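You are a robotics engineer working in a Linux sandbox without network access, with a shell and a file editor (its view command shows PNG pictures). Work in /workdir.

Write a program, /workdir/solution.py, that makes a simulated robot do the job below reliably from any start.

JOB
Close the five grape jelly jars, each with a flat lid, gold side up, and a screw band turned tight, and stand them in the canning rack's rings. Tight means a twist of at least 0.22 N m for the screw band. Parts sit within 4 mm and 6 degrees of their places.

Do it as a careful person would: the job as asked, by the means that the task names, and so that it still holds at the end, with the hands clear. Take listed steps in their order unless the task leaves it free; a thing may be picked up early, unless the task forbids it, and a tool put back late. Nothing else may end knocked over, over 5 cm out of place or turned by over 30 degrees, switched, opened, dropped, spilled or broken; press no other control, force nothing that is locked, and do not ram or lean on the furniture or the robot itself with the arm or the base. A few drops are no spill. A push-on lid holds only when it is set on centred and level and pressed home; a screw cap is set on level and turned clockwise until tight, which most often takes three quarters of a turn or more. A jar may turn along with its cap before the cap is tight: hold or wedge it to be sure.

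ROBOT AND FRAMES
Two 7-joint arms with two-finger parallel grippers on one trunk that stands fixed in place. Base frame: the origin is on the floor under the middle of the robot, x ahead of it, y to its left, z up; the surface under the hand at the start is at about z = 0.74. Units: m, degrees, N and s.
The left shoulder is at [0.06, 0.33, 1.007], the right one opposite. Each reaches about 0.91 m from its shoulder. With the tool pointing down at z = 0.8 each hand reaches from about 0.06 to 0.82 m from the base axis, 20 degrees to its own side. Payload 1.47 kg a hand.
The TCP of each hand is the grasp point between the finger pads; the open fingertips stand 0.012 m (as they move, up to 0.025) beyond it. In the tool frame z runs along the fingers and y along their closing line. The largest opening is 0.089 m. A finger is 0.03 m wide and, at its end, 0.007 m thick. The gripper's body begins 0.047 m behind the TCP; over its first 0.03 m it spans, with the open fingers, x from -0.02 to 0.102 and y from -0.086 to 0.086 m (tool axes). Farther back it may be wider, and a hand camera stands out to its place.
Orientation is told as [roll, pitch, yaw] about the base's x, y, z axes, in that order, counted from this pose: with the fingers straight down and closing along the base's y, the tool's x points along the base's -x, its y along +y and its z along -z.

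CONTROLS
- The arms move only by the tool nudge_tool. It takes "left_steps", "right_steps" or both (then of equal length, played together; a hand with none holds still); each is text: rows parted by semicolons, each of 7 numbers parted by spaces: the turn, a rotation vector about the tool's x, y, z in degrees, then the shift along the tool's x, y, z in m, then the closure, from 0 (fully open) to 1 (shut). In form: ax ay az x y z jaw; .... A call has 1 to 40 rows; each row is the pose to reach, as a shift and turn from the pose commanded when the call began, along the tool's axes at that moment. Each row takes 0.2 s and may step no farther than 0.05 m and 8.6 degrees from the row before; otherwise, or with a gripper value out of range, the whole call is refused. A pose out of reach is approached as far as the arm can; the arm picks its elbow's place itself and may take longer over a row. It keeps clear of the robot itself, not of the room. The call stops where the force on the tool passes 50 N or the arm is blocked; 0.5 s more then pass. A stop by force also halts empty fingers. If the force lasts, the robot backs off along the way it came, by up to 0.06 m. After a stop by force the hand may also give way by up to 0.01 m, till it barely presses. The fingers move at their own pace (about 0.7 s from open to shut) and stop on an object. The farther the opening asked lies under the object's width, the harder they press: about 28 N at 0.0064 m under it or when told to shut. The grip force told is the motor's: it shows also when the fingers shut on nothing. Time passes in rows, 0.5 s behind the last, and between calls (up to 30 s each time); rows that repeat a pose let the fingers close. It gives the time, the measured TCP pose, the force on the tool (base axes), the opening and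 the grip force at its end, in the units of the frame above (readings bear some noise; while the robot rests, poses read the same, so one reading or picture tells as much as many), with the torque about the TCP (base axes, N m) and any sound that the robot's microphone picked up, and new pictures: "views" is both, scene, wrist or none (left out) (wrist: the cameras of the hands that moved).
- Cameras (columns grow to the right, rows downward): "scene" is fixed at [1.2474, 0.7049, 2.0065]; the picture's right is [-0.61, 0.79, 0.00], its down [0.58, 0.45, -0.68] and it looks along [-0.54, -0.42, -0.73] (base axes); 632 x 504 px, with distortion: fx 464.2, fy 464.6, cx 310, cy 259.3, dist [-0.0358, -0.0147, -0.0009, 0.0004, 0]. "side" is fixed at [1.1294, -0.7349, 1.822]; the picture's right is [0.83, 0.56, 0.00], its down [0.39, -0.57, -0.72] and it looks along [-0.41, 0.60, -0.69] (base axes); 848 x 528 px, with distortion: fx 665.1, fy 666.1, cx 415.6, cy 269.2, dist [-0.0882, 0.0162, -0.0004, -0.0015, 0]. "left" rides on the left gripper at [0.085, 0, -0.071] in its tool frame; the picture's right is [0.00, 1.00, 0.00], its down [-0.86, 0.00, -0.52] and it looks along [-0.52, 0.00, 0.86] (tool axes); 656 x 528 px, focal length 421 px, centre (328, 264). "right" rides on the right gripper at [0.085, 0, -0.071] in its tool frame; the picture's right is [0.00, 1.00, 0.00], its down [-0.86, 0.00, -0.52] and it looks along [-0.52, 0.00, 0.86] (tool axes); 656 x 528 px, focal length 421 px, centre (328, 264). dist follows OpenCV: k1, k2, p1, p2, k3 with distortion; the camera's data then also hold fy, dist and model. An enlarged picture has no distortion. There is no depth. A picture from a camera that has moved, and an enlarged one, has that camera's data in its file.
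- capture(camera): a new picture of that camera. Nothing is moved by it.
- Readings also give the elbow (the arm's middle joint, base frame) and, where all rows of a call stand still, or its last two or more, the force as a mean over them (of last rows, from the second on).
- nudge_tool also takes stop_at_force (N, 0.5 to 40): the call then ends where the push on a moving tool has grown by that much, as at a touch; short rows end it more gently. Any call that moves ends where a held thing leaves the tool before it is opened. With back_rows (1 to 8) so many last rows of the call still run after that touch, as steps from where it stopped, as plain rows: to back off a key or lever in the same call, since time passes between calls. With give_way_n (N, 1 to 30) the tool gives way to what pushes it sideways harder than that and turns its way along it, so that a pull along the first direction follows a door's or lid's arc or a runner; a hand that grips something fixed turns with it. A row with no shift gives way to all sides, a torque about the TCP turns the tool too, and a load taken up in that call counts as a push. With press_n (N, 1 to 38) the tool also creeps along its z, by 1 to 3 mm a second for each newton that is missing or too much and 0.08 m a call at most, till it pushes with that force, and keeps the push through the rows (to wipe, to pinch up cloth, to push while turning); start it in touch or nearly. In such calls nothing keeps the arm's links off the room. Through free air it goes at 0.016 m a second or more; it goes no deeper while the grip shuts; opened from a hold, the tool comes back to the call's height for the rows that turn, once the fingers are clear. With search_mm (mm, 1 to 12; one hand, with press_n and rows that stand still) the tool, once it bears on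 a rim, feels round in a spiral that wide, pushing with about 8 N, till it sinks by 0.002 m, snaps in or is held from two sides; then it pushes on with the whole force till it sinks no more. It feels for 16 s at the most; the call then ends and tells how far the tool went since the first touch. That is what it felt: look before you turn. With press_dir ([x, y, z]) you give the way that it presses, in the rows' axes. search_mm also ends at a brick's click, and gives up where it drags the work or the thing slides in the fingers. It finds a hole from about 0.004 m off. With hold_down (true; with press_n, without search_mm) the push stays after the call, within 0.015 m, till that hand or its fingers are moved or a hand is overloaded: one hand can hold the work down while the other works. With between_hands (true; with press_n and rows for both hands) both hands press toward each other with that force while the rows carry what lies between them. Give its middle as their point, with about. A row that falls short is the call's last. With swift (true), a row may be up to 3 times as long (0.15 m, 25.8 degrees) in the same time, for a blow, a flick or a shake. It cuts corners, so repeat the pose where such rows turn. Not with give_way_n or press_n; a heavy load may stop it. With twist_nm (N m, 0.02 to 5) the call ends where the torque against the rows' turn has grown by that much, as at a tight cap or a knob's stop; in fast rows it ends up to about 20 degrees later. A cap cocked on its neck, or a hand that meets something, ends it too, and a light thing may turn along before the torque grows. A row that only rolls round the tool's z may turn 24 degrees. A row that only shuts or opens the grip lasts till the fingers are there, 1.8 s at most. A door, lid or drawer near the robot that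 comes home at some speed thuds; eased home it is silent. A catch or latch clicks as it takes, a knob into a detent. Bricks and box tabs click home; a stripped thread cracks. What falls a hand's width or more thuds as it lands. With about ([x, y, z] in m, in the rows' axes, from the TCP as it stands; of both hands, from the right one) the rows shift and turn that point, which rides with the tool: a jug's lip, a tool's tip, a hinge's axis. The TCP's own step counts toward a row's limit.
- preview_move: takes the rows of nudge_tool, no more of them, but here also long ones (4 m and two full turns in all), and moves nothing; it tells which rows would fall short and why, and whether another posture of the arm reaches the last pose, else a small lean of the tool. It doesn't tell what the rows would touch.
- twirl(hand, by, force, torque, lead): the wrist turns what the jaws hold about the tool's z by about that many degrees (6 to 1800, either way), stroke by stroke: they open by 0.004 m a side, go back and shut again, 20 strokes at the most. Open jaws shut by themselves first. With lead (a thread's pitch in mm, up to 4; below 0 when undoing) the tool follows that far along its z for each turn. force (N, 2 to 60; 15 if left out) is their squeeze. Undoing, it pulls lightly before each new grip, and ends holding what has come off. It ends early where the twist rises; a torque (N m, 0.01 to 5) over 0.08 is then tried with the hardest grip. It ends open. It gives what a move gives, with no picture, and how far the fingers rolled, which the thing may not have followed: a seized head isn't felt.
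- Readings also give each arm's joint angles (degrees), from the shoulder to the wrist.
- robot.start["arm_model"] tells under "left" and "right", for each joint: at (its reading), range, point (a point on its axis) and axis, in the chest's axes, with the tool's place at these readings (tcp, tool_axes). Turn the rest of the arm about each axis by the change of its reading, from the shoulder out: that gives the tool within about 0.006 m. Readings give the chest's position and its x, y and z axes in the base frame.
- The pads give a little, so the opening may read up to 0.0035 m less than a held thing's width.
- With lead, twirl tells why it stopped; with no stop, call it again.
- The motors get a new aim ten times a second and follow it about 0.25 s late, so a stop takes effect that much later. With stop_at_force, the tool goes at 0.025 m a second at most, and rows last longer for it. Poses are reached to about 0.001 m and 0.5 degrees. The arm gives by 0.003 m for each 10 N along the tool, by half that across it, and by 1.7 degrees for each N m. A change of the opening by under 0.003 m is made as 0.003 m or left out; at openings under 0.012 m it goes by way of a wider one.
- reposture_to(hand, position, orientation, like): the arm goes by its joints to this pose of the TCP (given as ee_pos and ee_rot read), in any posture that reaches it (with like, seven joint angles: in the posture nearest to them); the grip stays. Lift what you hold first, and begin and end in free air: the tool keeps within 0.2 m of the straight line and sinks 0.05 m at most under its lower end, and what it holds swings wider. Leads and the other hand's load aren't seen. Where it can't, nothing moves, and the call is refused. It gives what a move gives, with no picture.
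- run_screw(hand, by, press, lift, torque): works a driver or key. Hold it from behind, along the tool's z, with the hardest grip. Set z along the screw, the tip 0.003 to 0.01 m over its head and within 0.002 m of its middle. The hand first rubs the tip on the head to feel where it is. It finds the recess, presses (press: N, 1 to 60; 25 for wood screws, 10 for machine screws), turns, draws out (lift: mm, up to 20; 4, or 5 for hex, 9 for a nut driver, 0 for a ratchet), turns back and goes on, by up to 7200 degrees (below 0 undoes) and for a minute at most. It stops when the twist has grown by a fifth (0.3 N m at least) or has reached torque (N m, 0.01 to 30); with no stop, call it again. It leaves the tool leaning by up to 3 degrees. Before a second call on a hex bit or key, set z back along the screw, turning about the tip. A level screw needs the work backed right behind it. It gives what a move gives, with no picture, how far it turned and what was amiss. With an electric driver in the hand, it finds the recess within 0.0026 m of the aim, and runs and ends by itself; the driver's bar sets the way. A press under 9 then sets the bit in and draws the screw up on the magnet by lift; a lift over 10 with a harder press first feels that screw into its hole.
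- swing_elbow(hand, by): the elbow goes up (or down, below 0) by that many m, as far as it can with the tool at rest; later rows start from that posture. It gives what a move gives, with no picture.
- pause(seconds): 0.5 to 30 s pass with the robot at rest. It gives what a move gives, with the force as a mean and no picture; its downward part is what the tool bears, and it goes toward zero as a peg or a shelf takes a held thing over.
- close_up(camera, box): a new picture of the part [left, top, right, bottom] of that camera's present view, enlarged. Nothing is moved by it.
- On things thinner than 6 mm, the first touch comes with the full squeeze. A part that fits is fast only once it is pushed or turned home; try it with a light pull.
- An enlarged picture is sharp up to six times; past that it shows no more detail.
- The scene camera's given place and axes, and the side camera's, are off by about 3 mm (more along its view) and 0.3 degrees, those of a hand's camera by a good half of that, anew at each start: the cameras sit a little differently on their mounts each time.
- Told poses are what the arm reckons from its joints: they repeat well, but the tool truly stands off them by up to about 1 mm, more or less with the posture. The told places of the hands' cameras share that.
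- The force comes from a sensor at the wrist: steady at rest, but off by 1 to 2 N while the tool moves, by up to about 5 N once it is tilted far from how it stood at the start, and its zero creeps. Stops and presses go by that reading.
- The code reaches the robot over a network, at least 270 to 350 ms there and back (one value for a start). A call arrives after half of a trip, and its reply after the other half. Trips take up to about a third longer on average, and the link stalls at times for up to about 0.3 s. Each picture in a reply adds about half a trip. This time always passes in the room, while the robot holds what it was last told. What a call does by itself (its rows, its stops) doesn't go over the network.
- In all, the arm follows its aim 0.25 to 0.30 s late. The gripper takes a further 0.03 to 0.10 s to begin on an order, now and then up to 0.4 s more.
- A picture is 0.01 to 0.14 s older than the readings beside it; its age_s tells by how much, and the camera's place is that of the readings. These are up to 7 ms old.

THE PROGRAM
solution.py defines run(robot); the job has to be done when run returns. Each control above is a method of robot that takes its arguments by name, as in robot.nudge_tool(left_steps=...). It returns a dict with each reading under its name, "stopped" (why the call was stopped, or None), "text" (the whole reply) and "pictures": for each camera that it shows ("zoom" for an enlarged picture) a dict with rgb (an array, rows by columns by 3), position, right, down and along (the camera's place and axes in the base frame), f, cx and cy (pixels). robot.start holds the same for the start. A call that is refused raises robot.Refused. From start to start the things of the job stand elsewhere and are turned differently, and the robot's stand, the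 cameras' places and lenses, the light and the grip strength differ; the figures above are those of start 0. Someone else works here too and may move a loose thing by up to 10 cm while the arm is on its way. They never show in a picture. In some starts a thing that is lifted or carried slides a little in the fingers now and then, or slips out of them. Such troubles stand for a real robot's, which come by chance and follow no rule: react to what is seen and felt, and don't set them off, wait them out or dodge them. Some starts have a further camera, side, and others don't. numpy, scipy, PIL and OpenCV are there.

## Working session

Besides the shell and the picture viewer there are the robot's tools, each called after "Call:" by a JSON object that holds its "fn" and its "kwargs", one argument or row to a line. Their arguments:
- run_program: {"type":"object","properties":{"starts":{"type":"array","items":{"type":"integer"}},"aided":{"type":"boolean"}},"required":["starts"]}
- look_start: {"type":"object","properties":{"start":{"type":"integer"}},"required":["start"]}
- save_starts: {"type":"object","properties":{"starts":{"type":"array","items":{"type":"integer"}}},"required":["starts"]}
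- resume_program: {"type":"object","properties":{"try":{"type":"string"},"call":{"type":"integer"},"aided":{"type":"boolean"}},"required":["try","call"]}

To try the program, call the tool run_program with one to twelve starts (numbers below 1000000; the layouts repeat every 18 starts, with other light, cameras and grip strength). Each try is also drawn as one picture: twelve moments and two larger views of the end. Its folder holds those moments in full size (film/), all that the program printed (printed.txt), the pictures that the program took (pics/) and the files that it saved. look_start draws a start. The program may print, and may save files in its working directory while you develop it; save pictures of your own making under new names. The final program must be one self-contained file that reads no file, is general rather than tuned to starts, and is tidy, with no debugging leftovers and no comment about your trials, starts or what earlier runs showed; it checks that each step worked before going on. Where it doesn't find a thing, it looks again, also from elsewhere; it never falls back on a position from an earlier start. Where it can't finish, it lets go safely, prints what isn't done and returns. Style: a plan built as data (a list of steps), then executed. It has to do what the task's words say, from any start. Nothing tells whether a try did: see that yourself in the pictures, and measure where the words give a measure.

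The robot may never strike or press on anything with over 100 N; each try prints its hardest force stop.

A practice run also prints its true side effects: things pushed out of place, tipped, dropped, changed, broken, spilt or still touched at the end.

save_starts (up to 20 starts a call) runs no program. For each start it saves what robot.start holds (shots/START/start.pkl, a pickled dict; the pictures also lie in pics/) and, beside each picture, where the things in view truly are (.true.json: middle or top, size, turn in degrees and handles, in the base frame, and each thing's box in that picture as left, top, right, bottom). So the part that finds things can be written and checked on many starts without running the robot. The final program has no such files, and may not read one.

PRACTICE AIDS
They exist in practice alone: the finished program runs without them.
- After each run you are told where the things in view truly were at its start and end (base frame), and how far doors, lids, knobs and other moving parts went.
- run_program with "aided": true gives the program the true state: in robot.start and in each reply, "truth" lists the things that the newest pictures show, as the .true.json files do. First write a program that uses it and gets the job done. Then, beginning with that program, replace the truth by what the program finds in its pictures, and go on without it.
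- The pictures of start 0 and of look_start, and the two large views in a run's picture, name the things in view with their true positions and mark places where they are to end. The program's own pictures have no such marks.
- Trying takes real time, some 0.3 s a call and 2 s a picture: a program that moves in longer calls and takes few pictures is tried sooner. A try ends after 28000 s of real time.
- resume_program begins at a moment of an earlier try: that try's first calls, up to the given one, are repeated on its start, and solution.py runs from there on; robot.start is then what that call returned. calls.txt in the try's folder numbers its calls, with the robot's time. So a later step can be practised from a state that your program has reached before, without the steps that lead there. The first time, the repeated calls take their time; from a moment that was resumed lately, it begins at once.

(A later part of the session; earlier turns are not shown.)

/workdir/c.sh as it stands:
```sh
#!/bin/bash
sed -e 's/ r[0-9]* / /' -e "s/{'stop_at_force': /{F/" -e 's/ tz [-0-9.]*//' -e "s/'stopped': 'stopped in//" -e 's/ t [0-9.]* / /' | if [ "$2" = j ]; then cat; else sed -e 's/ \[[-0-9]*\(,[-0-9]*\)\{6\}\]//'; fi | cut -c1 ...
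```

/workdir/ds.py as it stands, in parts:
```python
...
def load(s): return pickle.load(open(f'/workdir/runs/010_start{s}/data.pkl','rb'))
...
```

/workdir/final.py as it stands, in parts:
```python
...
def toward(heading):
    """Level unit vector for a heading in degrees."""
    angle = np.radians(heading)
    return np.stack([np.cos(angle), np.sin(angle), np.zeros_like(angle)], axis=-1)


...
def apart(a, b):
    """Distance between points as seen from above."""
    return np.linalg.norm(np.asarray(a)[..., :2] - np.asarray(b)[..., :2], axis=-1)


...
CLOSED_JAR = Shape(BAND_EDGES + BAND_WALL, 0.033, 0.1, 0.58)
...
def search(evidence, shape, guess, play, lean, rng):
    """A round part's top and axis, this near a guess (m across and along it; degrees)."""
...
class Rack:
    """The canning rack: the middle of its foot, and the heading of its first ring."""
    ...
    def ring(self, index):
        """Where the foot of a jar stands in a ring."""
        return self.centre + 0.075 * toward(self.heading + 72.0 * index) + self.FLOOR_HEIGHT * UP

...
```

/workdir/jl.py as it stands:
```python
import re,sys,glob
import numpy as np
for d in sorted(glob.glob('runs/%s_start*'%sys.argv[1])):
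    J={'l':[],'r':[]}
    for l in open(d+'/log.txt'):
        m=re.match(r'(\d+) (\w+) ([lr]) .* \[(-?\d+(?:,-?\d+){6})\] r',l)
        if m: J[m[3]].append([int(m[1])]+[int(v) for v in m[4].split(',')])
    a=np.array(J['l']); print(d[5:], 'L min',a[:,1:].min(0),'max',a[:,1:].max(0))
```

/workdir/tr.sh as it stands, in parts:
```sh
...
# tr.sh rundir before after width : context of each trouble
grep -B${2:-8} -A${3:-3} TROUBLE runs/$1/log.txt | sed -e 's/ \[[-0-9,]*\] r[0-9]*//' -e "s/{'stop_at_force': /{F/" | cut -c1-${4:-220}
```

Call:
{"fn": "run_program", "kwargs": {
  "starts": [0,2,8,9,10,11,13,14],
  "aided": true
}}

```text
start 0: the program ran to its end; ended at 2599 s after 943 calls; force stops 0; side effects: none; picture: runs/030_start0/film.png
truly, at the start (base frame, m): canning rack middle [0.669, 0.177, 0.771], turned -92.0 degrees; grape jelly jar middle [0.499, 0.5, 0.796], turned 160.0 degrees; flat lid middle [0.67, -0.005, 0.758], turned -90.0 degrees; grape jelly jar middle [0.59, 0.371, 0.796], turned 11.0 degrees; flat lid middle [0.67, -0.095, 0.758], turned -90.0 degrees; grape jelly jar middle [0.61, 0.47, 0.796], turned -90.0 degrees; flat lid middle [0.67, -0.185, 0.758], turned -90.0 degrees; grape jelly jar middle [0.729, 0.579, 0.796], turned -150.0 degrees; flat lid middle [0.751, -0.05, 0.758], turned -90.0 degrees; grape jelly jar middle [0.688, 0.39, 0.796], turned -98.0 degrees; flat lid middle [0.751, -0.14, 0.758], turned -90.0 degrees; screw band middle [0.508, -0.005, 0.757], turned -90.0 degrees; screw band middle [0.508, -0.095, 0.757], turned -90.0 degrees; screw band middle [0.508, -0.185, 0.757], turned -90.0 degrees; screw band middle [0.588, -0.05, 0.757], turned -90.0 degrees; screw band middle [0.588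, -0.18, 0.757], turned 177.0 degrees
truly, at the end (base frame, m): canning rack middle [0.668, 0.172, 0.771], turned -93.0 degrees; grape jelly jar middle [0.499, 0.5, 0.796], turned 160.0 degrees; flat lid middle [0.743, 0.165, 0.841], turned 123.0 degrees; grape jelly jar middle [0.743, 0.165, 0.793], turned 141.0 degrees; flat lid middle [0.743, 0.28, 0.816], turned 151.0 degrees; grape jelly jar middle [0.61, 0.47, 0.796], turned -90.0 degrees; flat lid middle [0.67, -0.185, 0.758], turned -90.0 degrees; grape jelly jar middle [0.729, 0.579, 0.796], turned -150.0 degrees; flat lid middle [0.751, -0.05, 0.758], turned -90.0 degrees; grape jelly jar middle [0.708, 0.252, 0.798], turned 100.0 degrees; flat lid middle [0.751, -0.14, 0.758], turned -90.0 degrees; screw band middle [0.743, 0.165, 0.836], turned -126.0 degrees; screw band middle [0.508, -0.095, 0.757], turned -90.0 degrees; screw band middle [0.508, -0.185, 0.757], turned -90.0 degrees; screw band middle [0.739, 0.278, 0.814], turned 149.0 degrees; screw band middle [0.588, -0.18, 0.757], turned 177.0 degrees
Setback at "stand jar 1 in the rack": something slipped in the left hand
Setback at "stand jar 1 in the rack": something slipped in the left hand
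Setback at "stand jar 1 in the rack": something slipped in the left hand
Setback at "stand jar 1 in the rack": something slipped in the left hand
Setback at "stand jar 2 in the rack": something slipped in the left hand
Setback at "stand jar 2 in the rack": something slipped in the left hand
Setback at "stand jar 2 in the rack": something slipped in the left hand
Setback at "stand jar 2 in the rack": something slipped in the left hand
Setback at "stand jar 2 in the rack": the fingers came down on something
Setback at "stand jar 2 in the rack": the fingers came down on something
Setback at "stand jar 2 in the rack": the fingers came down on something
Setback at "stand jar 2 in the rack": the fingers came down on something
Setback at "stand jar 2 in the rack": the fingers came down on something
Setback at "stand jar 2 in the rack": the fingers came down on something
Setback at "stand jar 2 in the rack": the fingers came down on something
Setback at "stand jar 2 in the rack": the fingers came down on something
Setback at "stand jar 2 in the rack": the fingers came down on something
Setback at "stand jar 2 in the rack": the fingers came down on something
Not done: stand jar 2 in the rack; take the hands clear
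calls 943 clock 2597.9 real 5572

start 2: the program ran to its end; ended at 2242 s after 798 calls; force stops 0; side effects: none; picture: runs/030_start2/film.png
truly, at the start (base frame, m): canning rack middle [0.629, 0.041, 0.771], turned 84.0 degrees; grape jelly jar middle [0.497, 0.416, 0.796], turned 73.0 degrees; flat lid middle [0.62, -0.153, 0.758], turned -89.0 degrees; grape jelly jar middle [0.467, 0.249, 0.796], turned 88.0 degrees; flat lid middle [0.621, -0.243, 0.758], turned -89.0 degrees; grape jelly jar middle [0.56, 0.32, 0.796], turned -90.0 degrees; flat lid middle [0.622, -0.333, 0.758], turned -89.0 degrees; grape jelly jar middle [0.672, 0.425, 0.796], turned 160.0 degrees; flat lid middle [0.701, -0.198, 0.758], turned -89.0 degrees; grape jelly jar middle [0.638, 0.24, 0.796], turned -98.0 degrees; flat lid middle [0.702, -0.288, 0.758], turned -89.0 degrees; screw band middle [0.458, -0.155, 0.757], turned -89.0 degrees; screw band middle [0.459, -0.245, 0.757], turned -89.0 degrees; screw band middle [0.46, -0.335, 0.757], turned -89.0 degrees; screw band middle [0.538, -0.199, 0.757], turned -89.0 degrees; screw band middle [0.539, -0.289, 0.757], turned -89.0 degrees
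truly, at the end (base frame, m): canning rack middle [0.632, 0.026, 0.771], turned 82.0 degrees; grape jelly jar middle [0.497, 0.416, 0.796], turned 73.0 degrees; flat lid middle [0.654, -0.07, 0.814], turned 7.0 degrees; grape jelly jar middle [0.614, -0.049, 0.798], turned 84.0 degrees; flat lid middle [0.621, -0.243, 0.758], turned -89.0 degrees; grape jelly jar middle [0.56, 0.32, 0.796], turned -90.0 degrees; flat lid middle [0.622, -0.333, 0.758], turned -89.0 degrees; grape jelly jar middle [0.672, 0.425, 0.796], turned 160.0 degrees; flat lid middle [0.701, -0.198, 0.758], turned -89.0 degrees; grape jelly jar middle [0.638, 0.24, 0.796], turned -98.0 degrees; flat lid middle [0.702, -0.288, 0.758], turned -89.0 degrees; screw band middle [0.65, -0.068, 0.813], turned 72.0 degrees; screw band middle [0.459, -0.245, 0.757], turned -89.0 degrees; screw band middle [0.46, -0.335, 0.757], turned -89.0 degrees; screw band middle [0.538, -0.199, 0.757], turned -89.0 degrees; screw band middle [0.539, -0.289, 0.757], turned -89.0 degrees
Setback at "stand jar 1 in the rack": something slipped in the left hand
Setback at "stand jar 1 in the rack": something slipped in the left hand
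Setback at "stand jar 1 in the rack": something slipped in the left hand
Setback at "stand jar 1 in the rack": the fingers came down on something
Setback at "stand jar 1 in the rack": the fingers came down on something
Setback at "stand jar 1 in the rack": the fingers came down on something
Setback at "stand jar 1 in the rack": the fingers came down on something
Setback at "stand jar 1 in the rack": the fingers came down on something
Setback at "stand jar 1 in the rack": the fingers came down on something
Setback at "stand jar 1 in the rack": the fingers came down on something
Setback at "stand jar 1 in the rack": the fingers came down on something
Setback at "stand jar 1 in the rack": the fingers came down on something
Setback at "stand jar 1 in the rack": the fingers came down on something
Setback at "stand jar 1 in the rack": the fingers came down on something
Not done: stand jar 1 in the rack; bring jar 2 to the work place; lay a lid on jar 2; centre the lid of jar 2; set a band on jar 2; tighten the band of jar 2; stand jar 2 in the rack; take the hands clear
calls 798 clock 2241.4 real 4658

start 8: the program ran to its end; ended at 1547 s after 614 calls; force stops 0; side effects: none; picture: runs/030_start8/film.png
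truly, at the start (base frame, m): canning rack middle [0.593, 0.098, 0.771], turned -89.0 degrees; grape jelly jar middle [0.458, 0.424, 0.796], turned -135.0 degrees; flat lid middle [0.62, -0.105, 0.758], turned -90.0 degrees; grape jelly jar middle [0.475, 0.302, 0.796], turned 42.0 degrees; flat lid middle [0.62, -0.195, 0.758], turned -90.0 degrees; grape jelly jar middle [0.574, 0.375, 0.796], turned -92.0 degrees; flat lid middle [0.62, -0.285, 0.758], turned -90.0 degrees; grape jelly jar middle [0.654, 0.474, 0.796], turned -96.0 degrees; flat lid middle [0.701, -0.15, 0.758], turned -90.0 degrees; grape jelly jar middle [0.649, 0.292, 0.796], turned -100.0 degrees; flat lid middle [0.701, -0.24, 0.758], turned -90.0 degrees; screw band middle [0.458, -0.105, 0.757], turned -90.0 degrees; screw band middle [0.458, -0.195, 0.757], turned -90.0 degrees; screw band middle [0.458, -0.285, 0.757], turned -90.0 degrees; screw band middle [0.538, -0.15, 0.757], turned -90.0 degrees; screw band middle [0.542, -0.307, 0.757], turned -6.0 degrees
truly, at the end (base frame, m): canning rack middle [0.593, 0.098, 0.771], turned -89.0 degrees; grape jelly jar middle [0.458, 0.424, 0.796], turned -135.0 degrees; flat lid middle [0.669, 0.1, 0.841], turned 47.0 degrees; grape jelly jar middle [0.669, 0.1, 0.793], turned 123.0 degrees; flat lid middle [0.619, 0.027, 0.841], turned 91.0 degrees; grape jelly jar middle [0.574, 0.375, 0.796], turned -92.0 degrees; flat lid middle [0.62, -0.285, 0.758], turned -90.0 degrees; grape jelly jar middle [0.654, 0.474, 0.796], turned -96.0 degrees; flat lid middle [0.701, -0.15, 0.758], turned -90.0 degrees; grape jelly jar middle [0.619, 0.027, 0.793], turned -93.0 degrees; flat lid middle [0.701, -0.24, 0.758], turned -90.0 degrees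; screw band middle [0.669, 0.1, 0.836], turned 156.0 degrees; screw band middle [0.458, -0.195, 0.757], turned -90.0 degrees; screw band middle [0.458, -0.285, 0.757], turned -90.0 degrees; screw band middle [0.619, 0.027, 0.836], turned 11.0 degrees; screw band middle [0.542, -0.307, 0.757], turned -6.0 degrees
Setback at "stand jar 1 in the rack": something slipped in the left hand
Setback at "stand jar 1 in the rack": something slipped in the left hand
Setback at "stand jar 1 in the rack": something slipped in the left hand
Setback at "stand jar 1 in the rack": something slipped in the left hand
Setback at "stand jar 1 in the rack": something slipped in the left hand
Setback at "stand jar 2 in the rack": something slipped in the left hand
Setback at "stand jar 2 in the rack": something slipped in the left hand
Setback at "stand jar 2 in the rack": something slipped in the left hand
Setback at "stand jar 2 in the rack": something slipped in the left hand
All five jars are closed tight and stand in the rack.
calls 614 clock 1546.4 real 3874

start 9: the program ran to its end; ended at 1913 s after 691 calls; force stops 0; side effects: none; picture: runs/030_start9/film.png
truly, at the start (base frame, m): canning rack middle [0.716, 0.23, 0.771], turned -89.0 degrees; grape jelly jar middle [0.578, 0.616, 0.796], turned -105.0 degrees; flat lid middle [0.72, 0.045, 0.758], turned -90.0 degrees; grape jelly jar middle [0.562, 0.441, 0.796], turned 165.0 degrees; flat lid middle [0.72, -0.045, 0.758], turned -90.0 degrees; grape jelly jar middle [0.654, 0.535, 0.796], turned -91.0 degrees; flat lid middle [0.72, -0.135, 0.758], turned -90.0 degrees; grape jelly jar middle [0.872, 0.603, 0.788], turned 57.0 degrees; flat lid middle [0.801, 0.0, 0.758], turned -90.0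 degrees; grape jelly jar middle [0.746, 0.513, 0.796], turned -2.0 degrees; flat lid middle [0.801, -0.09, 0.758], turned -90.0 degrees; screw band middle [0.547, 0.091, 0.755], turned 9.0 degrees; screw band middle [0.558, -0.045, 0.757], turned -90.0 degrees; screw band middle [0.558, -0.135, 0.757], turned -90.0 degrees; screw band middle [0.638, 0.0, 0.757], turned -90.0 degrees; screw band middle [0.638, -0.09, 0.757], turned -90.0 degrees
truly, at the end (base frame, m): canning rack middle [0.713, 0.244, 0.771], turned -93.0 degrees; grape jelly jar middle [0.578, 0.616, 0.796], turned -105.0 degrees; flat lid middle [0.782, 0.138, 0.821], turned 62.0 degrees; grape jelly jar middle [0.747, 0.161, 0.798], turned -89.0 degrees; flat lid middle [0.72, -0.045, 0.758], turned -90.0 degrees; grape jelly jar middle [0.654, 0.535, 0.796], turned -91.0 degrees; flat lid middle [0.72, -0.135, 0.758], turned -90.0 degrees; grape jelly jar middle [0.872, 0.603, 0.788], turned 57.0 degrees; flat lid middle [0.801, 0.0, 0.758], turned -90.0 degrees; grape jelly jar middle [0.746, 0.513, 0.796], turned -2.0 degrees; flat lid middle [0.801, -0.09, 0.758], turned -90.0 degrees; screw band middle [0.779, 0.141, 0.818], turned 120.0 degrees; screw band middle [0.558, -0.045, 0.757], turned -90.0 degrees; screw band middle [0.558, -0.135, 0.757], turned -90.0 degrees; screw band middle [0.638, 0.0, 0.757], turned -90.0 degrees; screw band middle [0.638, -0.09, 0.757], turned -90.0 degrees
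Setback at "stand jar 1 in the rack": something slipped in the left hand
Setback at "stand jar 1 in the rack": something slipped in the left hand
Setback at "stand jar 1 in the rack": something slipped in the left hand
Setback at "stand jar 1 in the rack": the fingers came down on something
Setback at "stand jar 1 in the rack": the fingers came down on something
Setback at "stand jar 1 in the rack": the fingers came down on something
Setback at "stand jar 1 in the rack": the fingers came down on something
Setback at "stand jar 1 in the rack": the fingers came down on something
Setback at "stand jar 1 in the rack": the fingers came down on something
Setback at "stand jar 1 in the rack": the fingers came down on something
Setback at "stand jar 1 in the rack": the fingers came down on something
Setback at "stand jar 1 in the rack": the fingers came down on something
Setback at "stand jar 1 in the rack": the fingers came down on something
Setback at "stand jar 1 in the rack": the fingers came down on something
Not done: stand jar 1 in the rack; bring jar 2 to the work place; lay a lid on jar 2; centre the lid of jar 2; set a band on jar 2; tighten the band of jar 2; stand jar 2 in the rack; take the hands clear
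calls 691 clock 1912.4 real 4074

start 10: the program ran to its end; ended at 2351 s after 817 calls; force stops 0; side effects: none; picture: runs/030_start10/film.png
truly, at the start (base frame, m): canning rack middle [0.688, 0.134, 0.771], turned 85.0 degrees; grape jelly jar middle [0.502, 0.411, 0.796], turned 158.0 degrees; flat lid middle [0.67, -0.055, 0.758], turned -90.0 degrees; grape jelly jar middle [0.605, 0.382, 0.796], turned 68.0 degrees; flat lid middle [0.67, -0.145, 0.758], turned -90.0 degrees; grape jelly jar middle [0.638, 0.477, 0.796], turned -101.0 degrees; flat lid middle [0.67, -0.235, 0.758], turned -90.0 degrees; grape jelly jar middle [0.742, 0.49, 0.796], turned -61.0 degrees; flat lid middle [0.751, -0.1, 0.758], turned -90.0 degrees; grape jelly jar middle [0.7, 0.384, 0.796], turned -109.0 degrees; flat lid middle [0.751, -0.19, 0.758], turned -90.0 degrees; screw band middle [0.508, -0.055, 0.757], turned -90.0 degrees; screw band middle [0.508, -0.145, 0.757], turned -90.0 degrees; screw band middle [0.508, -0.235, 0.757], turned -90.0 degrees; screw band middle [0.588, -0.1, 0.757], turned -90.0 degrees; screw band middle [0.588, -0.19, 0.757], turned -90.0 degrees
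truly, at the end (base frame, m): canning rack middle [0.693, 0.145, 0.771], turned 87.0 degrees; grape jelly jar middle [0.502, 0.411, 0.796], turned 158.0 degrees; flat lid middle [0.734, 0.235, 0.814], turned 123.0 degrees; grape jelly jar middle [0.691, 0.222, 0.798], turned 150.0 degrees; flat lid middle [0.67, -0.145, 0.758], turned -90.0 degrees; grape jelly jar middle [0.638, 0.477, 0.796], turned -101.0 degrees; flat lid middle [0.67, -0.235, 0.758], turned -90.0 degrees; grape jelly jar middle [0.742, 0.49, 0.796], turned -61.0 degrees; flat lid middle [0.751, -0.1, 0.758], turned -90.0 degrees; grape jelly jar middle [0.7, 0.384, 0.796], turned -109.0 degrees; flat lid middle [0.751, -0.19, 0.758], turned -90.0 degrees; screw band middle [0.73, 0.234, 0.813], turned -89.0 degrees; screw band middle [0.508, -0.145, 0.757], turned -90.0 degrees; screw band middle [0.508, -0.235, 0.757], turned -90.0 degrees; screw band middle [0.588, -0.1, 0.757], turned -90.0 degrees; screw band middle [0.588, -0.19, 0.757], turned -90.0 degrees
Setback at "stand jar 1 in the rack": something slipped in the left hand
Setback at "stand jar 1 in the rack": something slipped in the left hand
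Setback at "stand jar 1 in the rack": something slipped in the left hand
Setback at "stand jar 1 in the rack": the fingers came down on something
Setback at "stand jar 1 in the rack": the fingers came down on something
Setback at "stand jar 1 in the rack": the fingers came down on something
Setback at "stand jar 1 in the rack": the fingers came down on something
Setback at "stand jar 1 in the rack": the fingers came down on something
Setback at "stand jar 1 in the rack": the fingers came down on something
Setback at "stand jar 1 in the rack": the fingers came down on something
Setback at "stand jar 1 in the rack": the fingers came down on something
Setback at "stand jar 1 in the rack": the fingers came down on something
Setback at "stand jar 1 in the rack": the fingers came down on something
Setback at "stand jar 1 in the rack": the fingers came down on something
Not done: stand jar 1 in the rack; bring jar 2 to the work place; lay a lid on jar 2; centre the lid of jar 2; set a band on jar 2; tighten the band of jar 2; stand jar 2 in the rack; take the hands clear
calls 817 clock 2350.0 real 4734

start 11: the program ran to its end; ended at 1782 s after 646 calls; force stops 0; side effects: none; picture: runs/030_start11/film.png
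truly, at the start (base frame, m): canning rack middle [0.71, 0.143, 0.771], turned -90.0 degrees; grape jelly jar middle [0.591, 0.519, 0.796], turned 52.0 degrees; flat lid middle [0.72, -0.055, 0.758], turned -90.0 degrees; grape jelly jar middle [0.567, 0.394, 0.796], turned 102.0 degrees; flat lid middle [0.72, -0.145, 0.758], turned -90.0 degrees; grape jelly jar middle [0.66, 0.42, 0.796], turned -90.0 degrees; flat lid middle [0.72, -0.235, 0.758], turned -90.0 degrees; grape jelly jar middle [0.78, 0.465, 0.796], turned 37.0 degrees; flat lid middle [0.801, -0.1, 0.758], turned -90.0 degrees; grape jelly jar middle [0.756, 0.348, 0.796], turned -74.0 degrees; flat lid middle [0.801, -0.19, 0.758], turned -90.0 degrees; screw band middle [0.544, 0.02, 0.749], turned -172.0 degrees; screw band middle [0.558, -0.145, 0.757], turned -90.0 degrees; screw band middle [0.558, -0.235, 0.757], turned -90.0 degrees; screw band middle [0.638, -0.1, 0.757], turned -90.0 degrees; screw band middle [0.638, -0.19, 0.757], turned -90.0 degrees
truly, at the end (base frame, m): canning rack middle [0.71, 0.131, 0.771], turned -89.0 degrees; grape jelly jar middle [0.591, 0.519, 0.796], turned 52.0 degrees; flat lid middle [0.785, 0.03, 0.822], turned 48.0 degrees; grape jelly jar middle [0.75, 0.051, 0.797], turned -172.0 degrees; flat lid middle [0.72, -0.145, 0.758], turned -90.0 degrees; grape jelly jar middle [0.66, 0.42, 0.796], turned -90.0 degrees; flat lid middle [0.72, -0.235, 0.758], turned -90.0 degrees; grape jelly jar middle [0.779, 0.465, 0.796], turned 37.0 degrees; flat lid middle [0.801, -0.1, 0.758], turned -90.0 degrees; grape jelly jar middle [0.756, 0.348, 0.796], turned -74.0 degrees; flat lid middle [0.801, -0.19, 0.758], turned -90.0 degrees; screw band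 middle [0.782, 0.032, 0.819], turned -32.0 degrees; screw band middle [0.558, -0.145, 0.757], turned -90.0 degrees; screw band middle [0.558, -0.235, 0.757], turned -90.0 degrees; screw band middle [0.638, -0.1, 0.757], turned -90.0 degrees; screw band middle [0.638, -0.19, 0.757], turned -90.0 degrees
Setback at "stand jar 1 in the rack": something slipped in the left hand
Setback at "stand jar 1 in the rack": something slipped in the left hand
Setback at "stand jar 1 in the rack": something slipped in the left hand
Setback at "stand jar 1 in the rack": the fingers came down on something
Setback at "stand jar 1 in the rack": the fingers came down on something
Setback at "stand jar 1 in the rack": the fingers came down on something
Setback at "stand jar 1 in the rack": the fingers came down on something
Setback at "stand jar 1 in the rack": the fingers came down on something
Setback at "stand jar 1 in the rack": the fingers came down on something
Setback at "stand jar 1 in the rack": the fingers came down on something
Setback at "stand jar 1 in the rack": the fingers came down on something
Setback at "stand jar 1 in the rack": the fingers came down on something
Setback at "stand jar 1 in the rack": the fingers came down on something
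Setback at "stand jar 1 in the rack": the fingers came down on something
Not done: stand jar 1 in the rack; bring jar 2 to the work place; lay a lid on jar 2; centre the lid of jar 2; set a band on jar 2; tighten the band of jar 2; stand jar 2 in the rack; take the hands clear
calls 646 clock 1781.8 real 3692

start 13: the program ran to its end; ended at 1211 s after 448 calls; force stops 0; side effects: jl lid0 on the floor; jl band0 on the floor; jl jar1 on the floor; picture: runs/030_start13/film.png
truly, at the start (base frame, m): canning rack middle [0.733, 0.235, 0.771], turned -9.0 degrees; grape jelly jar middle [0.54, 0.62, 0.796], turned -114.0 degrees; flat lid middle [0.67, 0.045, 0.758], turned -90.0 degrees; grape jelly jar middle [0.524, 0.439, 0.796], turned 58.0 degrees; flat lid middle [0.67, -0.045, 0.758], turned -90.0 degrees; grape jelly jar middle [0.603, 0.528, 0.796], turned -100.0 degrees; flat lid middle [0.67, -0.135, 0.758], turned -90.0 degrees; grape jelly jar middle [0.727, 0.588, 0.796], turned 167.0 degrees; flat lid middle [0.751, 0.0, 0.758], turned -90.0 degrees; grape jelly jar middle [0.689, 0.462, 0.796], turned 135.0 degrees; flat lid middle [0.751, -0.09, 0.758], turned -90.0 degrees; screw band middle [0.53, 0.11, 0.753], turned 93.0 degrees; screw band middle [0.508, -0.045, 0.757], turned -90.0 degrees; screw band middle [0.517, -0.183, 0.755], turned -113.0 degrees; screw band middle [0.588, 0.0, 0.757], turned -90.0 degrees; screw band middle [0.588, -0.09, 0.757], turned -90.0 degrees
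truly, at the end (base frame, m): canning rack middle [0.605, 0.286, 0.771], turned 17.0 degrees; grape jelly jar middle [0.54, 0.62, 0.796], turned -114.0 degrees; flat lid middle [0.407, 0.647, 0.033], turned -22.0 degrees; grape jelly jar middle [0.39, 0.602, 0.032], turned -18.0 degrees; flat lid middle [0.67, -0.045, 0.758], turned -90.0 degrees; grape jelly jar middle [0.603, 0.528, 0.796], turned -100.0 degrees; flat lid middle [0.67, -0.135, 0.758], turned -90.0 degrees; grape jelly jar middle [0.727, 0.588, 0.796], turned 167.0 degrees; flat lid middle [0.751, 0.0, 0.758], turned -90.0 degrees; grape jelly jar middle [0.689, 0.462, 0.796], turned 135.0 degrees; flat lid middle [0.751, -0.09, 0.758], turned -90.0 degrees; screw band middle [0.405, 0.642, 0.033], turned 158.0 degrees; screw band middle [0.508, -0.045, 0.757], turned -90.0 degrees; screw band middle [0.517, -0.183, 0.755], turned -113.0 degrees; screw band middle [0.588, 0.0, 0.757], turned -90.0 degrees; screw band middle [0.588, -0.09, 0.757], turned -90.0 degrees
Setback at "stand jar 1 in the rack": something slipped in the left hand
Setback at "stand jar 1 in the rack": something slipped in the left hand
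Setback at "stand jar 1 in the rack": the fingers came down on something
Setback at "stand jar 1 in the rack": the fingers came down on something
Setback at "stand jar 1 in the rack": the fingers came down on something
Setback at "stand jar 1 in the rack": the fingers came down on something
Setback at "stand jar 1 in the rack": the fingers came down on something
Setback at "stand jar 1 in the rack": the left fingers did not close on their part
Setback at "stand jar 1 in the rack": the left fingers did not close on their part
Setback at "stand jar 1 in the rack": the left fingers did not close on their part
Setback at "stand jar 1 in the rack": the left fingers did not close on their part
Setback at "stand jar 1 in the rack": the left fingers did not close on their part
Setback at "stand jar 1 in the rack": the left hand was stopped: stopped in row 6 (left hand): the force on the tool changed by as much as was asked; the commanded pose now lies on the row's line, as far along as the tool got
Setback at "stand jar 1 in the rack": something slipped in the left hand
Not done: stand jar 1 in the rack; bring jar 2 to the work place; lay a lid on jar 2; centre the lid of jar 2; set a band on jar 2; tighten the band of jar 2; stand jar 2 in the rack; take the hands clear
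calls 448 clock 1210.7 real 2598

start 14: the program ran to its end; ended at 2854 s after 1028 calls; force stops 0; side effects: none; picture: runs/030_start14/film.png
truly, at the start (base frame, m): canning rack middle [0.603, 0.148, 0.771], turned -96.0 degrees; grape jelly jar middle [0.508, 0.51, 0.796], turned 160.0 degrees; flat lid middle [0.67, -0.055, 0.758], turned -90.0 degrees; grape jelly jar middle [0.527, 0.363, 0.796], turned -86.0 degrees; flat lid middle [0.67, -0.145, 0.758], turned -90.0 degrees; grape jelly jar middle [0.611, 0.437, 0.796], turned -95.0 degrees; flat lid middle [0.67, -0.235, 0.758], turned -90.0 degrees; grape jelly jar middle [0.696, 0.51, 0.796], turned -75.0 degrees; flat lid middle [0.751, -0.1, 0.758], turned -90.0 degrees; grape jelly jar middle [0.616, 0.333, 0.796], turned 179.0 degrees; flat lid middle [0.751, -0.19, 0.758], turned -90.0 degrees; screw band middle [0.508, -0.055, 0.757], turned -90.0 degrees; screw band middle [0.508, -0.145, 0.757], turned -90.0 degrees; screw band middle [0.508, -0.235, 0.757], turned -90.0 degrees; screw band middle [0.588, -0.1, 0.757], turned -90.0 degrees; screw band middle [0.588, -0.19, 0.757], turned -90.0 degrees
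truly, at the end (base frame, m): canning rack middle [0.604, 0.141, 0.771], turned -96.0 degrees; grape jelly jar middle [0.508, 0.51, 0.796], turned 160.0 degrees; flat lid middle [0.632, 0.212, 0.841], turned -97.0 degrees; grape jelly jar middle [0.635, 0.058, 0.797], turned -137.0 degrees; flat lid middle [0.671, 0.036, 0.82], turned -86.0 degrees; grape jelly jar middle [0.611, 0.437, 0.796], turned -95.0 degrees; flat lid middle [0.67, -0.235, 0.758], turned -90.0 degrees; grape jelly jar middle [0.696, 0.51, 0.796], turned -75.0 degrees; flat lid middle [0.751, -0.1, 0.758], turned -90.0 degrees; grape jelly jar middle [0.632, 0.212, 0.793], turned 144.0 degrees; flat lid middle [0.751, -0.19, 0.758], turned -90.0 degrees; screw band middle [0.632, 0.212, 0.836], turned -147.0 degrees; screw band middle [0.508, -0.145, 0.757], turned -90.0 degrees; screw band middle [0.508, -0.235, 0.757], turned -90.0 degrees; screw band middle [0.667, 0.038, 0.818], turned -124.0 degrees; screw band middle [0.588, -0.19, 0.757], turned -90.0 degrees
Setback at "stand jar 1 in the rack": something slipped in the left hand
Setback at "stand jar 1 in the rack": something slipped in the left hand
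Setback at "stand jar 1 in the rack": something slipped in the left hand
Setback at "stand jar 1 in the rack": something slipped in the left hand
Setback at "stand jar 2 in the rack": something slipped in the left hand
Setback at "stand jar 2 in the rack": something slipped in the left hand
Setback at "stand jar 2 in the rack": something slipped in the left hand
Setback at "stand jar 2 in the rack": the fingers came down on something
Setback at "stand jar 2 in the rack": the fingers came down on something
Setback at "stand jar 2 in the rack": the fingers came down on something
Setback at "stand jar 2 in the rack": the fingers came down on something
Setback at "stand jar 2 in the rack": the fingers came down on something
Setback at "stand jar 2 in the rack": the fingers came down on something
Setback at "stand jar 2 in the rack": the fingers came down on something
Setback at "stand jar 2 in the rack": the fingers came down on something
Setback at "stand jar 2 in the rack": the fingers came down on something
Setback at "stand jar 2 in the rack": the fingers came down on something
Setback at "stand jar 2 in the rack": the fingers came down on something
Not done: stand jar 2 in the rack; take the hands clear
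calls 1028 clock 2853.3 real 5931
```

```bash
cd /workdir
for s in 0 2 8 9 10 11 13 14; do echo "=== $s"; grep -E "TRUTH" runs/030_start$s/log.txt | sed -e 's/   TRUTH after slack//' | cut -c1-150; done; python3 jl.py 030
```

```text
=== 0
 at [0.555 0.129] rings 52 109 skew 3 tilt 10 held [([0.56, 0.125, 0.819], 4)]
 at [0.567 0.132] rings 40 101 skew 4 tilt 10 held [([0.57, 0.126, 0.82], 2)]
 at [0.621 0.135] rings 15 74 skew 0 tilt 10 held [([0.629, 0.132, 0.82], 1)]
 at [0.698 0.117] rings 13 75 skew 5 tilt 10 lost [([0.671, 0.091, 0.797], 63)]
 at [0.556 0.127] rings 48 106 skew 4 tilt 0 held [([0.558, 0.126, 0.82], 2)]
 at [0.587 0.131] rings 18 92 skew 5 tilt 0 held [([0.585, 0.13, 0.82], 0)]
 at [0.607 0.186] rings 34 54 skew 2 tilt 0 held [([0.607, 0.184, 0.82], 0)]
 at [0.668 0.228] rings 30 59 skew 3 tilt 0 lost [([0.714, 0.253, 0.798], 72)]
=== 2
 at [0.495 0.068] rings 62 128 skew 2 tilt 10 held [([0.499, 0.067, 0.818], 6)]
 at [0.518 0.065] rings 40 108 skew 3 tilt 10 held [([0.517, 0.062, 0.82], 3)]
 at [ 0.588 -0.009] rings 21 67 skew 7 tilt 10 lost [([0.618, -0.044, 0.797], 50)]
=== 8
 at [0.471 0.16 ] rings 64 125 skew 4 tilt 0 held [([0.478, 0.156, 0.818], 9)]
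 at [0.518 0.147] rings 16 97 skew 5 tilt 0 held [([0.518, 0.147, 0.82], 1)]
 at [0.563 0.151] rings 33 55 skew 5 tilt 0 held [([0.564, 0.151, 0.82], 0)]
 at [0.652 0.12 ] rings 27 61 skew 2 tilt 0 held [([0.651, 0.12, 0.82], 0)]
 at [0.485 0.158] rings 49 116 skew 1 tilt 0 held [([0.487, 0.158, 0.82], 3)]
 at [0.499 0.157] rings 37 111 skew 4 tilt 0 held [([0.5, 0.158, 0.82], 0)]
 at [0.532 0.099] rings 42 47 skew 2 tilt 0 held [([0.539, 0.099, 0.82], 0)]
 at [0.57 0.05] rings 36 53 skew 2 tilt 0 held [([0.57, 0.051, 0.82], 0)]
=== 9
 at [0.609 0.18 ] rings 49 102 skew 3 tilt 20 held [([0.614, 0.181, 0.82], 4)]
 at [0.617 0.183] rings 40 97 skew 5 tilt 20 held [([0.535, 0.177, 0.788], 1)]
 at [0.71  0.176] rings 37 53 skew 13 tilt 10 lost [([0.758, 0.149, 0.798], 69)]
=== 10
 at [0.57  0.132] rings 46 113 skew 1 tilt 10 held [([0.572, 0.13, 0.82], 2)]
 at [0.573 0.132] rings 42 111 skew 1 tilt 10 held [([0.572, 0.133, 0.82], 1)]
 at [0.66  0.191] rings 20 68 skew 0 tilt 10 lost [([0.692, 0.213, 0.797], 60)]
=== 11
 at [0.582 0.109] rings 67 104 skew 4 tilt 20 lost [([0.569, 0.12, 0.792], 12)]
 at [0.62  0.106] rings 33 86 skew 3 tilt 20 held [([0.622, 0.105, 0.82], 0)]
 at [0.705 0.09 ] rings 36 53 skew 15 tilt 20 lost [([0.73, 0.086, 0.82], 2)]
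=== 13
 at [0.544 0.326] rings 134 199 skew 4 tilt 20 lost [([0.436, 0.26, 0.772], 89)]
 at [0.571 0.323] rings 113 176 skew 3 tilt 20 lost [([0.573, 0.233, 0.772], 89)]
 at [0.614 0.225] rings 35 53 skew 4 tilt 0 held [([0.614, 0.223, 0.82], 1)]
=== 14
 at [0.504 0.076] rings 48 114 skew 1 tilt 0 held [([0.499, 0.086, 0.819], 6)]
 at [0.508 0.088] rings 37 110 skew 4 tilt 0 held [([0.508, 0.086, 0.82], 0)]
 at [0.543 0.17 ] rings 28 60 skew 1 tilt 0 held [([0.537, 0.171, 0.82], 1)]
 at [0.612 0.207] rings 23 66 skew 4 tilt 0 lost [([0.651, 0.225, 0.797], 59)]
 at [0.502 0.072] rings 53 117 skew 2 tilt 0 held [([0.503, 0.074, 0.819], 7)]
 at [0.516 0.09 ] rings 31 103 skew 0 tilt 0 held [([0.517, 0.09, 0.82], 0)]
 at [0.598 0.093] rings 26 63 skew 1 tilt 0 lost [([0.639, 0.062, 0.797], 63)]
030_start0 L min [ -68  -35  -42   44 -124  -34 -101] max [ 60  62  70 154 113 134 121]
030_start10 L min [ -14  -34  -73   48 -113  -21 -158] max [108  60  45 148  61  72 158]
030_start11 L min [ -56  -29  -88   60 -161  -51 -154] max [ 98  50  90 149 156  72 157]
030_start13 L min [ -49  -38 -109   87 -126   10 -145] max [120  35  56 163  89  81  93]
030_start14 L min [-106  -37  -32   39 -155  -17 -168] max [ 66  61 121 146  71 100 162]
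030_start2 L min [ -82  -51 -114   46 -109  -34 -164] max [150  61 112 155 114  82 160]
030_start8 L min [ -15  -45  -25   54  -54   10 -146] max [ 73  51  44 147  77  79 101]
030_start9 L min [-109  -30  -94   55  -77  -52 -160] max [103  54 122 155 162  82  88]
```

```bash
cd /workdir && for s in 2 9 10 14 13; do echo "== $s"; grep -B5 -E "TRUTH.* lost" runs/030_start$s/log.txt | grep -v TROUBLE | head -11 | sed -e 's/the force on the tool changed.*//' | ./c.sh 175 j; done
```

```text
== 2
222 nudge l 9 {F3.2} [0.555,0.0499,0.8693] [-0.1,10.3,36.3] [-0.3,0.5,-4.2] w 0.065 27.8 [26,28,0,95,11,62,-123] 
   FAULT slack in row 7 of 11
223 nudge l 11 {F3.2} [0.5877,-0.0089,0.899] [-0.3,10.2,36.2] [-1.0,0.7,-0.5] w 0.0661 0.0 [29,38,1,74,9,72,-117] { row 8 (left hand): 
224 nudge l 1  [0.5876,-0.0089,0.899] [-0.3,10.2,36.2] [-0.5,0.7,-0.1] w 0.0 21.1 [29,38,1,75,9,72,-117] 
   TRUTH after slack at [ 0.588 -0.009] rings 21 67 skew 7 tilt 10 lost [([0.618, -0.044, 0.797], 50)]
== 9
215 nudge l 5 {F3.2} [0.6574,0.1836,0.8699] [0.4,10.1,86.0] [0.0,-0.3,-4.7] w 0.0648 27.4 [-24,42,45,88,-21,60,-70] 
   FAULT slack in row 6 of 11
216 nudge l 11 {F3.2} [0.7095,0.1778,0.8987] [0.3,10.1,85.9] [0.1,-0.5,-0.9] w 0.0655 0.1 [-14,50,42,66,-22,72,-72] { row 7 (left hand): 
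217 nudge l 1  [0.7088,0.1772,0.8994] [0.3,10.2,85.9] [-0.1,-0.5,-0.9] w 0.0 22.4 [-15,50,42,67,-22,72,-72] 
   TRUTH after slack at [0.71  0.176] rings 37 53 skew 13 tilt 10 lost [([0.758, 0.149, 0.798], 69)]
== 10
223 nudge l 10 {F3.2} [0.6149,0.1407,0.8717] [-0.1,10.4,138.7] [0.2,-0.4,-4.0] w 0.0644 27.4 [19,22,-2,108,7,41,-28] 
   FAULT slack in row 7 of 11
224 nudge l 11 {F3.2} [0.6587,0.1894,0.9023] [0.0,10.4,138.7] [0.1,-0.3,-0.3] w 0.0648 0.1 [14,25,-2,98,8,49,-34] { row 7 (left hand): 
225 nudge l 1  [0.6583,0.1887,0.902] [0.0,10.4,138.7] [0.1,-0.1,-0.2] w 0.0 22.1 [14,25,-2,98,8,49,-34] 
   TRUTH after slack at [0.66  0.191] rings 20 68 skew 0 tilt 10 lost [([0.692, 0.213, 0.797], 60)]
== 14
252 nudge l 16 {F3.2} [0.5461,0.1987,0.8705] [0.2,-0.1,98.7] [0.3,0.6,-3.6] w 0.0653 27.0 [7,13,8,117,-2,50,-64] 
   FAULT slack in row 7 of 11
253 nudge l 11 {F3.2} [0.6115,0.2064,0.9003] [0.0,-0.2,98.7] [0.3,0.5,0.1] w 0.0669 0.0 [6,22,7,100,-3,59,-66] { row 8 (left hand): 
254 nudge l 1  [0.6115,0.2063,0.9002] [0.1,-0.2,98.7] [0.4,0.5,0.2] w 0.0 20.4 [6,22,7,100,-3,59,-66] 
   TRUTH after slack at [0.612 0.207] rings 23 66 skew 4 tilt 0 lost [([0.651, 0.225, 0.797], 59)]
--
504 nudge l 15 {F3.2} [0.537,0.1113,0.8711] [-0.2,0.1,65.6] [0.8,1.4,-4.2] w 0.0648 26.0 [9,17,17,113,-6,51,-86] 
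   FAULT slack in row 7 of 11
505 nudge l 11 {F3.2} [0.5963,0.0923,0.9007] [0.0,0.4,65.3] [0.5,1.6,-0.8] w 0.0656 0.1 [10,27,16,94,-8,61,-86] { row 7 (left hand): 
506 nudge l 1  [0.5971,0.0924,0.901] [0.0,0.4,65.3] [0.9,1.3,-0.1] w 0.0 21.6 [10,27,16,94,-8,61,-86] 
   TRUTH after slack at [0.598 0.093] rings 26 63 skew 1 tilt 0 lost [([0.639, 0.062, 0.797], 63)]
== 13
155 nudge l 4 {F3.2} [0.4833,0.2007,0.8379] [0.2,20.1,114.3] [-0.1,0.4,-3.5] w 0.0654 21.6 [-38,3,51,143,32,27,-80] 
   FAULT slack in row 11 of 23
156 nudge l 23 {F3.2} [0.5439,0.3257,0.8523] [-0.2,20.1,114.2] [0.0,0.2,0.4] w 0.0669 0.0 [-47,12,42,130,19,36,-87] { row 11 (left hand): 
157 nudge l 1  [0.5427,0.326,0.8512] [-0.1,20.1,114.3] [-0.2,0.4,0.6] w 0.0 15.4 [-47,12,42,130,19,36,-87] 
   TRUTH after slack at [0.544 0.326] rings 134 199 skew 4 tilt 20 lost [([0.436, 0.26, 0.772], 89)]
--
194 nudge l 4 {F3.2} [0.4841,0.1939,0.8382] [0.0,20.0,113.8] [0.3,0.4,-3.2] w 0.065 21.8 [-42,3,56,142,30,26,-79] 
   FAULT slack in row 14 of 23
195 nudge l 23 {F3.2} [0.5698,0.3232,0.8973] [0.0,19.9,114.0] [0.2,0.5,1.0] w 0.0665 0.0 [-47,11,42,122,16,44,-82] { row 14 (left hand): 
196 nudge l 1  [0.57,0.3232,0.8972] [0.0,19.9,114.0] [0.2,0.4,1.0] w 0.0 17.6 [-46,11,42,122,16,44,-82] 
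   TRUTH after slack at [0.571 0.323] rings 113 176 skew 3 tilt 20 lost [([0.573, 0.233, 0.772], 89)]
```

```bash
cd /workdir
grep -E "^   rack|TROUBLE" runs/030_start13/log.txt | cut -c1-100 | awk '/rack/{k=$3 $4; if (substr(k,1,5)!=p) print; p=substr(k,1,5); next} {print}' | head -30; cat > geo3.py <<'E'
import re,glob,numpy as np,pickle
import final as F
seen={}
for d in sorted(glob.glob('runs/0[12]*_start*')+glob.glob('runs/030_start*'),reverse=True):
    s=int(d.split('start')[1])%18
    try: L=open(d+'/log.txt').read()
    except: continue
    m=re.search(r'== lay a lid on jar 1',L)
    if not m or s in seen: continue
    pre=L[:m.start()]
    r=re.findall(r'rack \d+ \[([^\]]*)\] (\S+)',pre); j=re.findall(r'fit \d+ jar \[([^\]]*)\]',pre)
    if r and j: seen[s]=(np.array(r[-1][0].split(),float),float(r[-1][1]),np.array(j[-1].split(),float))
pickle.dump(seen,open('places.pkl','wb'))
for s in sorted(seen):
    c,h,p=seen[s]; R=F.Rack(c,h); H=c+0.123*F.toward(h+np.array([80.,90,100,-80,-90,-100]))
    o=sorted((round(F.apart(p,R.ring(k))*1e3),round(F.apart(np.linspace(p,R.ring(k),40)[:,None],H).min()*1e3),k) for k in range(5))
    print(s,c[:2].round(3),round(h),p[:2].round(3),o[:3])
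E
python3 geo3.py; python3 - <<'E'
import json,glob
for s in range(18):
    T=json.load(open(glob.glob('/workdir/shots/%d/pics/*scene.true.json'%s)[0])); T=T if isinstance(T,list) else T.get('things',T)
    print(s,[(t['centre'][:2],t['yaw']) for t in T if 'rack' in t['name']],end='; ')
E
```

```text
   rack 58 [0.7325 0.2355 0.7388] 81.8 score 0.78 moved [-0.6 -1.4 -1.2] ERR [-0.5  0.5 -1.2] 0.8
!!!! TROUBLE 157 something slipped in the left hand
!!!! TROUBLE 196 something slipped in the left hand
!!!! TROUBLE 215 the fingers came down on something
!!!! TROUBLE 232 the fingers came down on something
!!!! TROUBLE 249 the fingers came down on something
!!!! TROUBLE 266 the fingers came down on something
!!!! TROUBLE 283 the fingers came down on something
!!!! TROUBLE 301 the left fingers did not close on their part
!!!! TROUBLE 320 the left fingers did not close on their part
   rack 328 [0.7296 0.2386 0.7392] 83.8 score 0.77 moved [-0.8  4.8 -0. ] ERR [ 0.6  0.6 -0.8] -0.2
!!!! TROUBLE 339 the left fingers did not close on their part
!!!! TROUBLE 358 the left fingers did not close on their part
!!!! TROUBLE 377 the left fingers did not close on their part
!!!! TROUBLE 398 the left hand was stopped: stopped in row 6 (left hand): the force on the tool chan
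!!!! TROUBLE 403 something slipped in the left hand
   rack 425 [0.6053 0.2859 0.7389] 107.1 score 0.79 moved [-0.7 -0.6  1.1] ERR [ 0.3 -0.1 -1.1] 0.1
!!!! TROUBLE 436 something slipped in the left hand
!!!! TROUBLE 439 the left hand was stopped: stopped in row 14 (left hand): the force on the tool cha
!!!! TROUBLE 441 the left hand was stopped: stopped in row 5 (left hand): the force on the tool chan
0 [0.669 0.178] -2 [0.484 0.119] [(124, 86, 3), (163, 86, 2), (206, 50, 4)]
1 [0.647 0.135] 80 [0.456 0.121] [(134, 8, 1), (141, 32, 2), (222, 6, 0)]
2 [0.629 0.041] 174 [0.456 0.081] [(103, 132, 0), (162, 50, 4), (178, 50, 1)]
3 [0.659 0.201] 94 [0.484 0.117] [(137, 46, 2), (145, 1, 1), (225, 48, 3)]
4 [0.71  0.136] 2 [0.537 0.121] [(118, 86, 3), (125, 86, 2), (206, 50, 4)]
5 [0.682 0.188] -1 [0.485 0.118] [(138, 86, 3), (179, 86, 2), (218, 49, 4)]
6 [0.626 0.188] -1 [0.461 0.119] [(107, 86, 3), (156, 86, 2), (187, 50, 4)]
7 [0.676 0.077] -1 [0.484 0.12 ] [(131, 86, 2), (156, 86, 3), (217, 50, 1)]
8 [0.594 0.097] 1 [0.436 0.172] [(101, 86, 2), (155, 86, 3), (179, 48, 1)]
9 [0.717 0.228] 1 [0.528 0.177] [(130, 86, 3), (159, 86, 2), (215, 50, 4)]
10 [0.69  0.133] 175 [0.488 0.118] [(129, 132, 0), (181, 50, 1), (205, 50, 4)]
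11 [0.71  0.144] 0 [0.538 0.115] [(113, 86, 3), (134, 86, 2), (200, 50, 4)]
13 [0.732 0.236] 82 [0.483 0.201] [(194, 5, 1), (198, 43, 2), (281, 1, 0)]
14 [0.602 0.148] 354 [0.472 0.041] [(95, 78, 3), (149, 33, 4), (173, 86, 2)]
16 [0.604 0.175] -1 [0.436 0.119] [(107, 86, 3), (148, 86, 2), (190, 50, 4)]
0 [([0.669, 0.177], -92.0)]; 1 [([0.648, 0.135], -10.0)]; 2 [([0.629, 0.041], 84.0)]; 3 [([0.661, 0.201], 4.0)]; 4 [([0.71, 0.136], -89.0)]; 5 [([0.683, 0.189], -91.0)]; 6 [([0.627, 0.188], -91.0)]; 7 [([0.676, 0.076], -91.0)]; 8 [([0.593, 0.098], -89.0)]; 9 [([0.716, 0.23], -89.0)]; 10 [([0.688, 0.134], 85.0)]; 11 [([0.71, 0.143], -90.0)]; 12 [([0.598, 0.164], -87.0)]; 13 [([0.733, 0.235], -9.0)]; 14 [([0.603, 0.148], -96.0)]; 15 [([0.61, 0.14], -90.0)]; 16 [([0.605, 0.175], -91.0)]; 17 [([0.624, 0.138], -92.0)]; 
```

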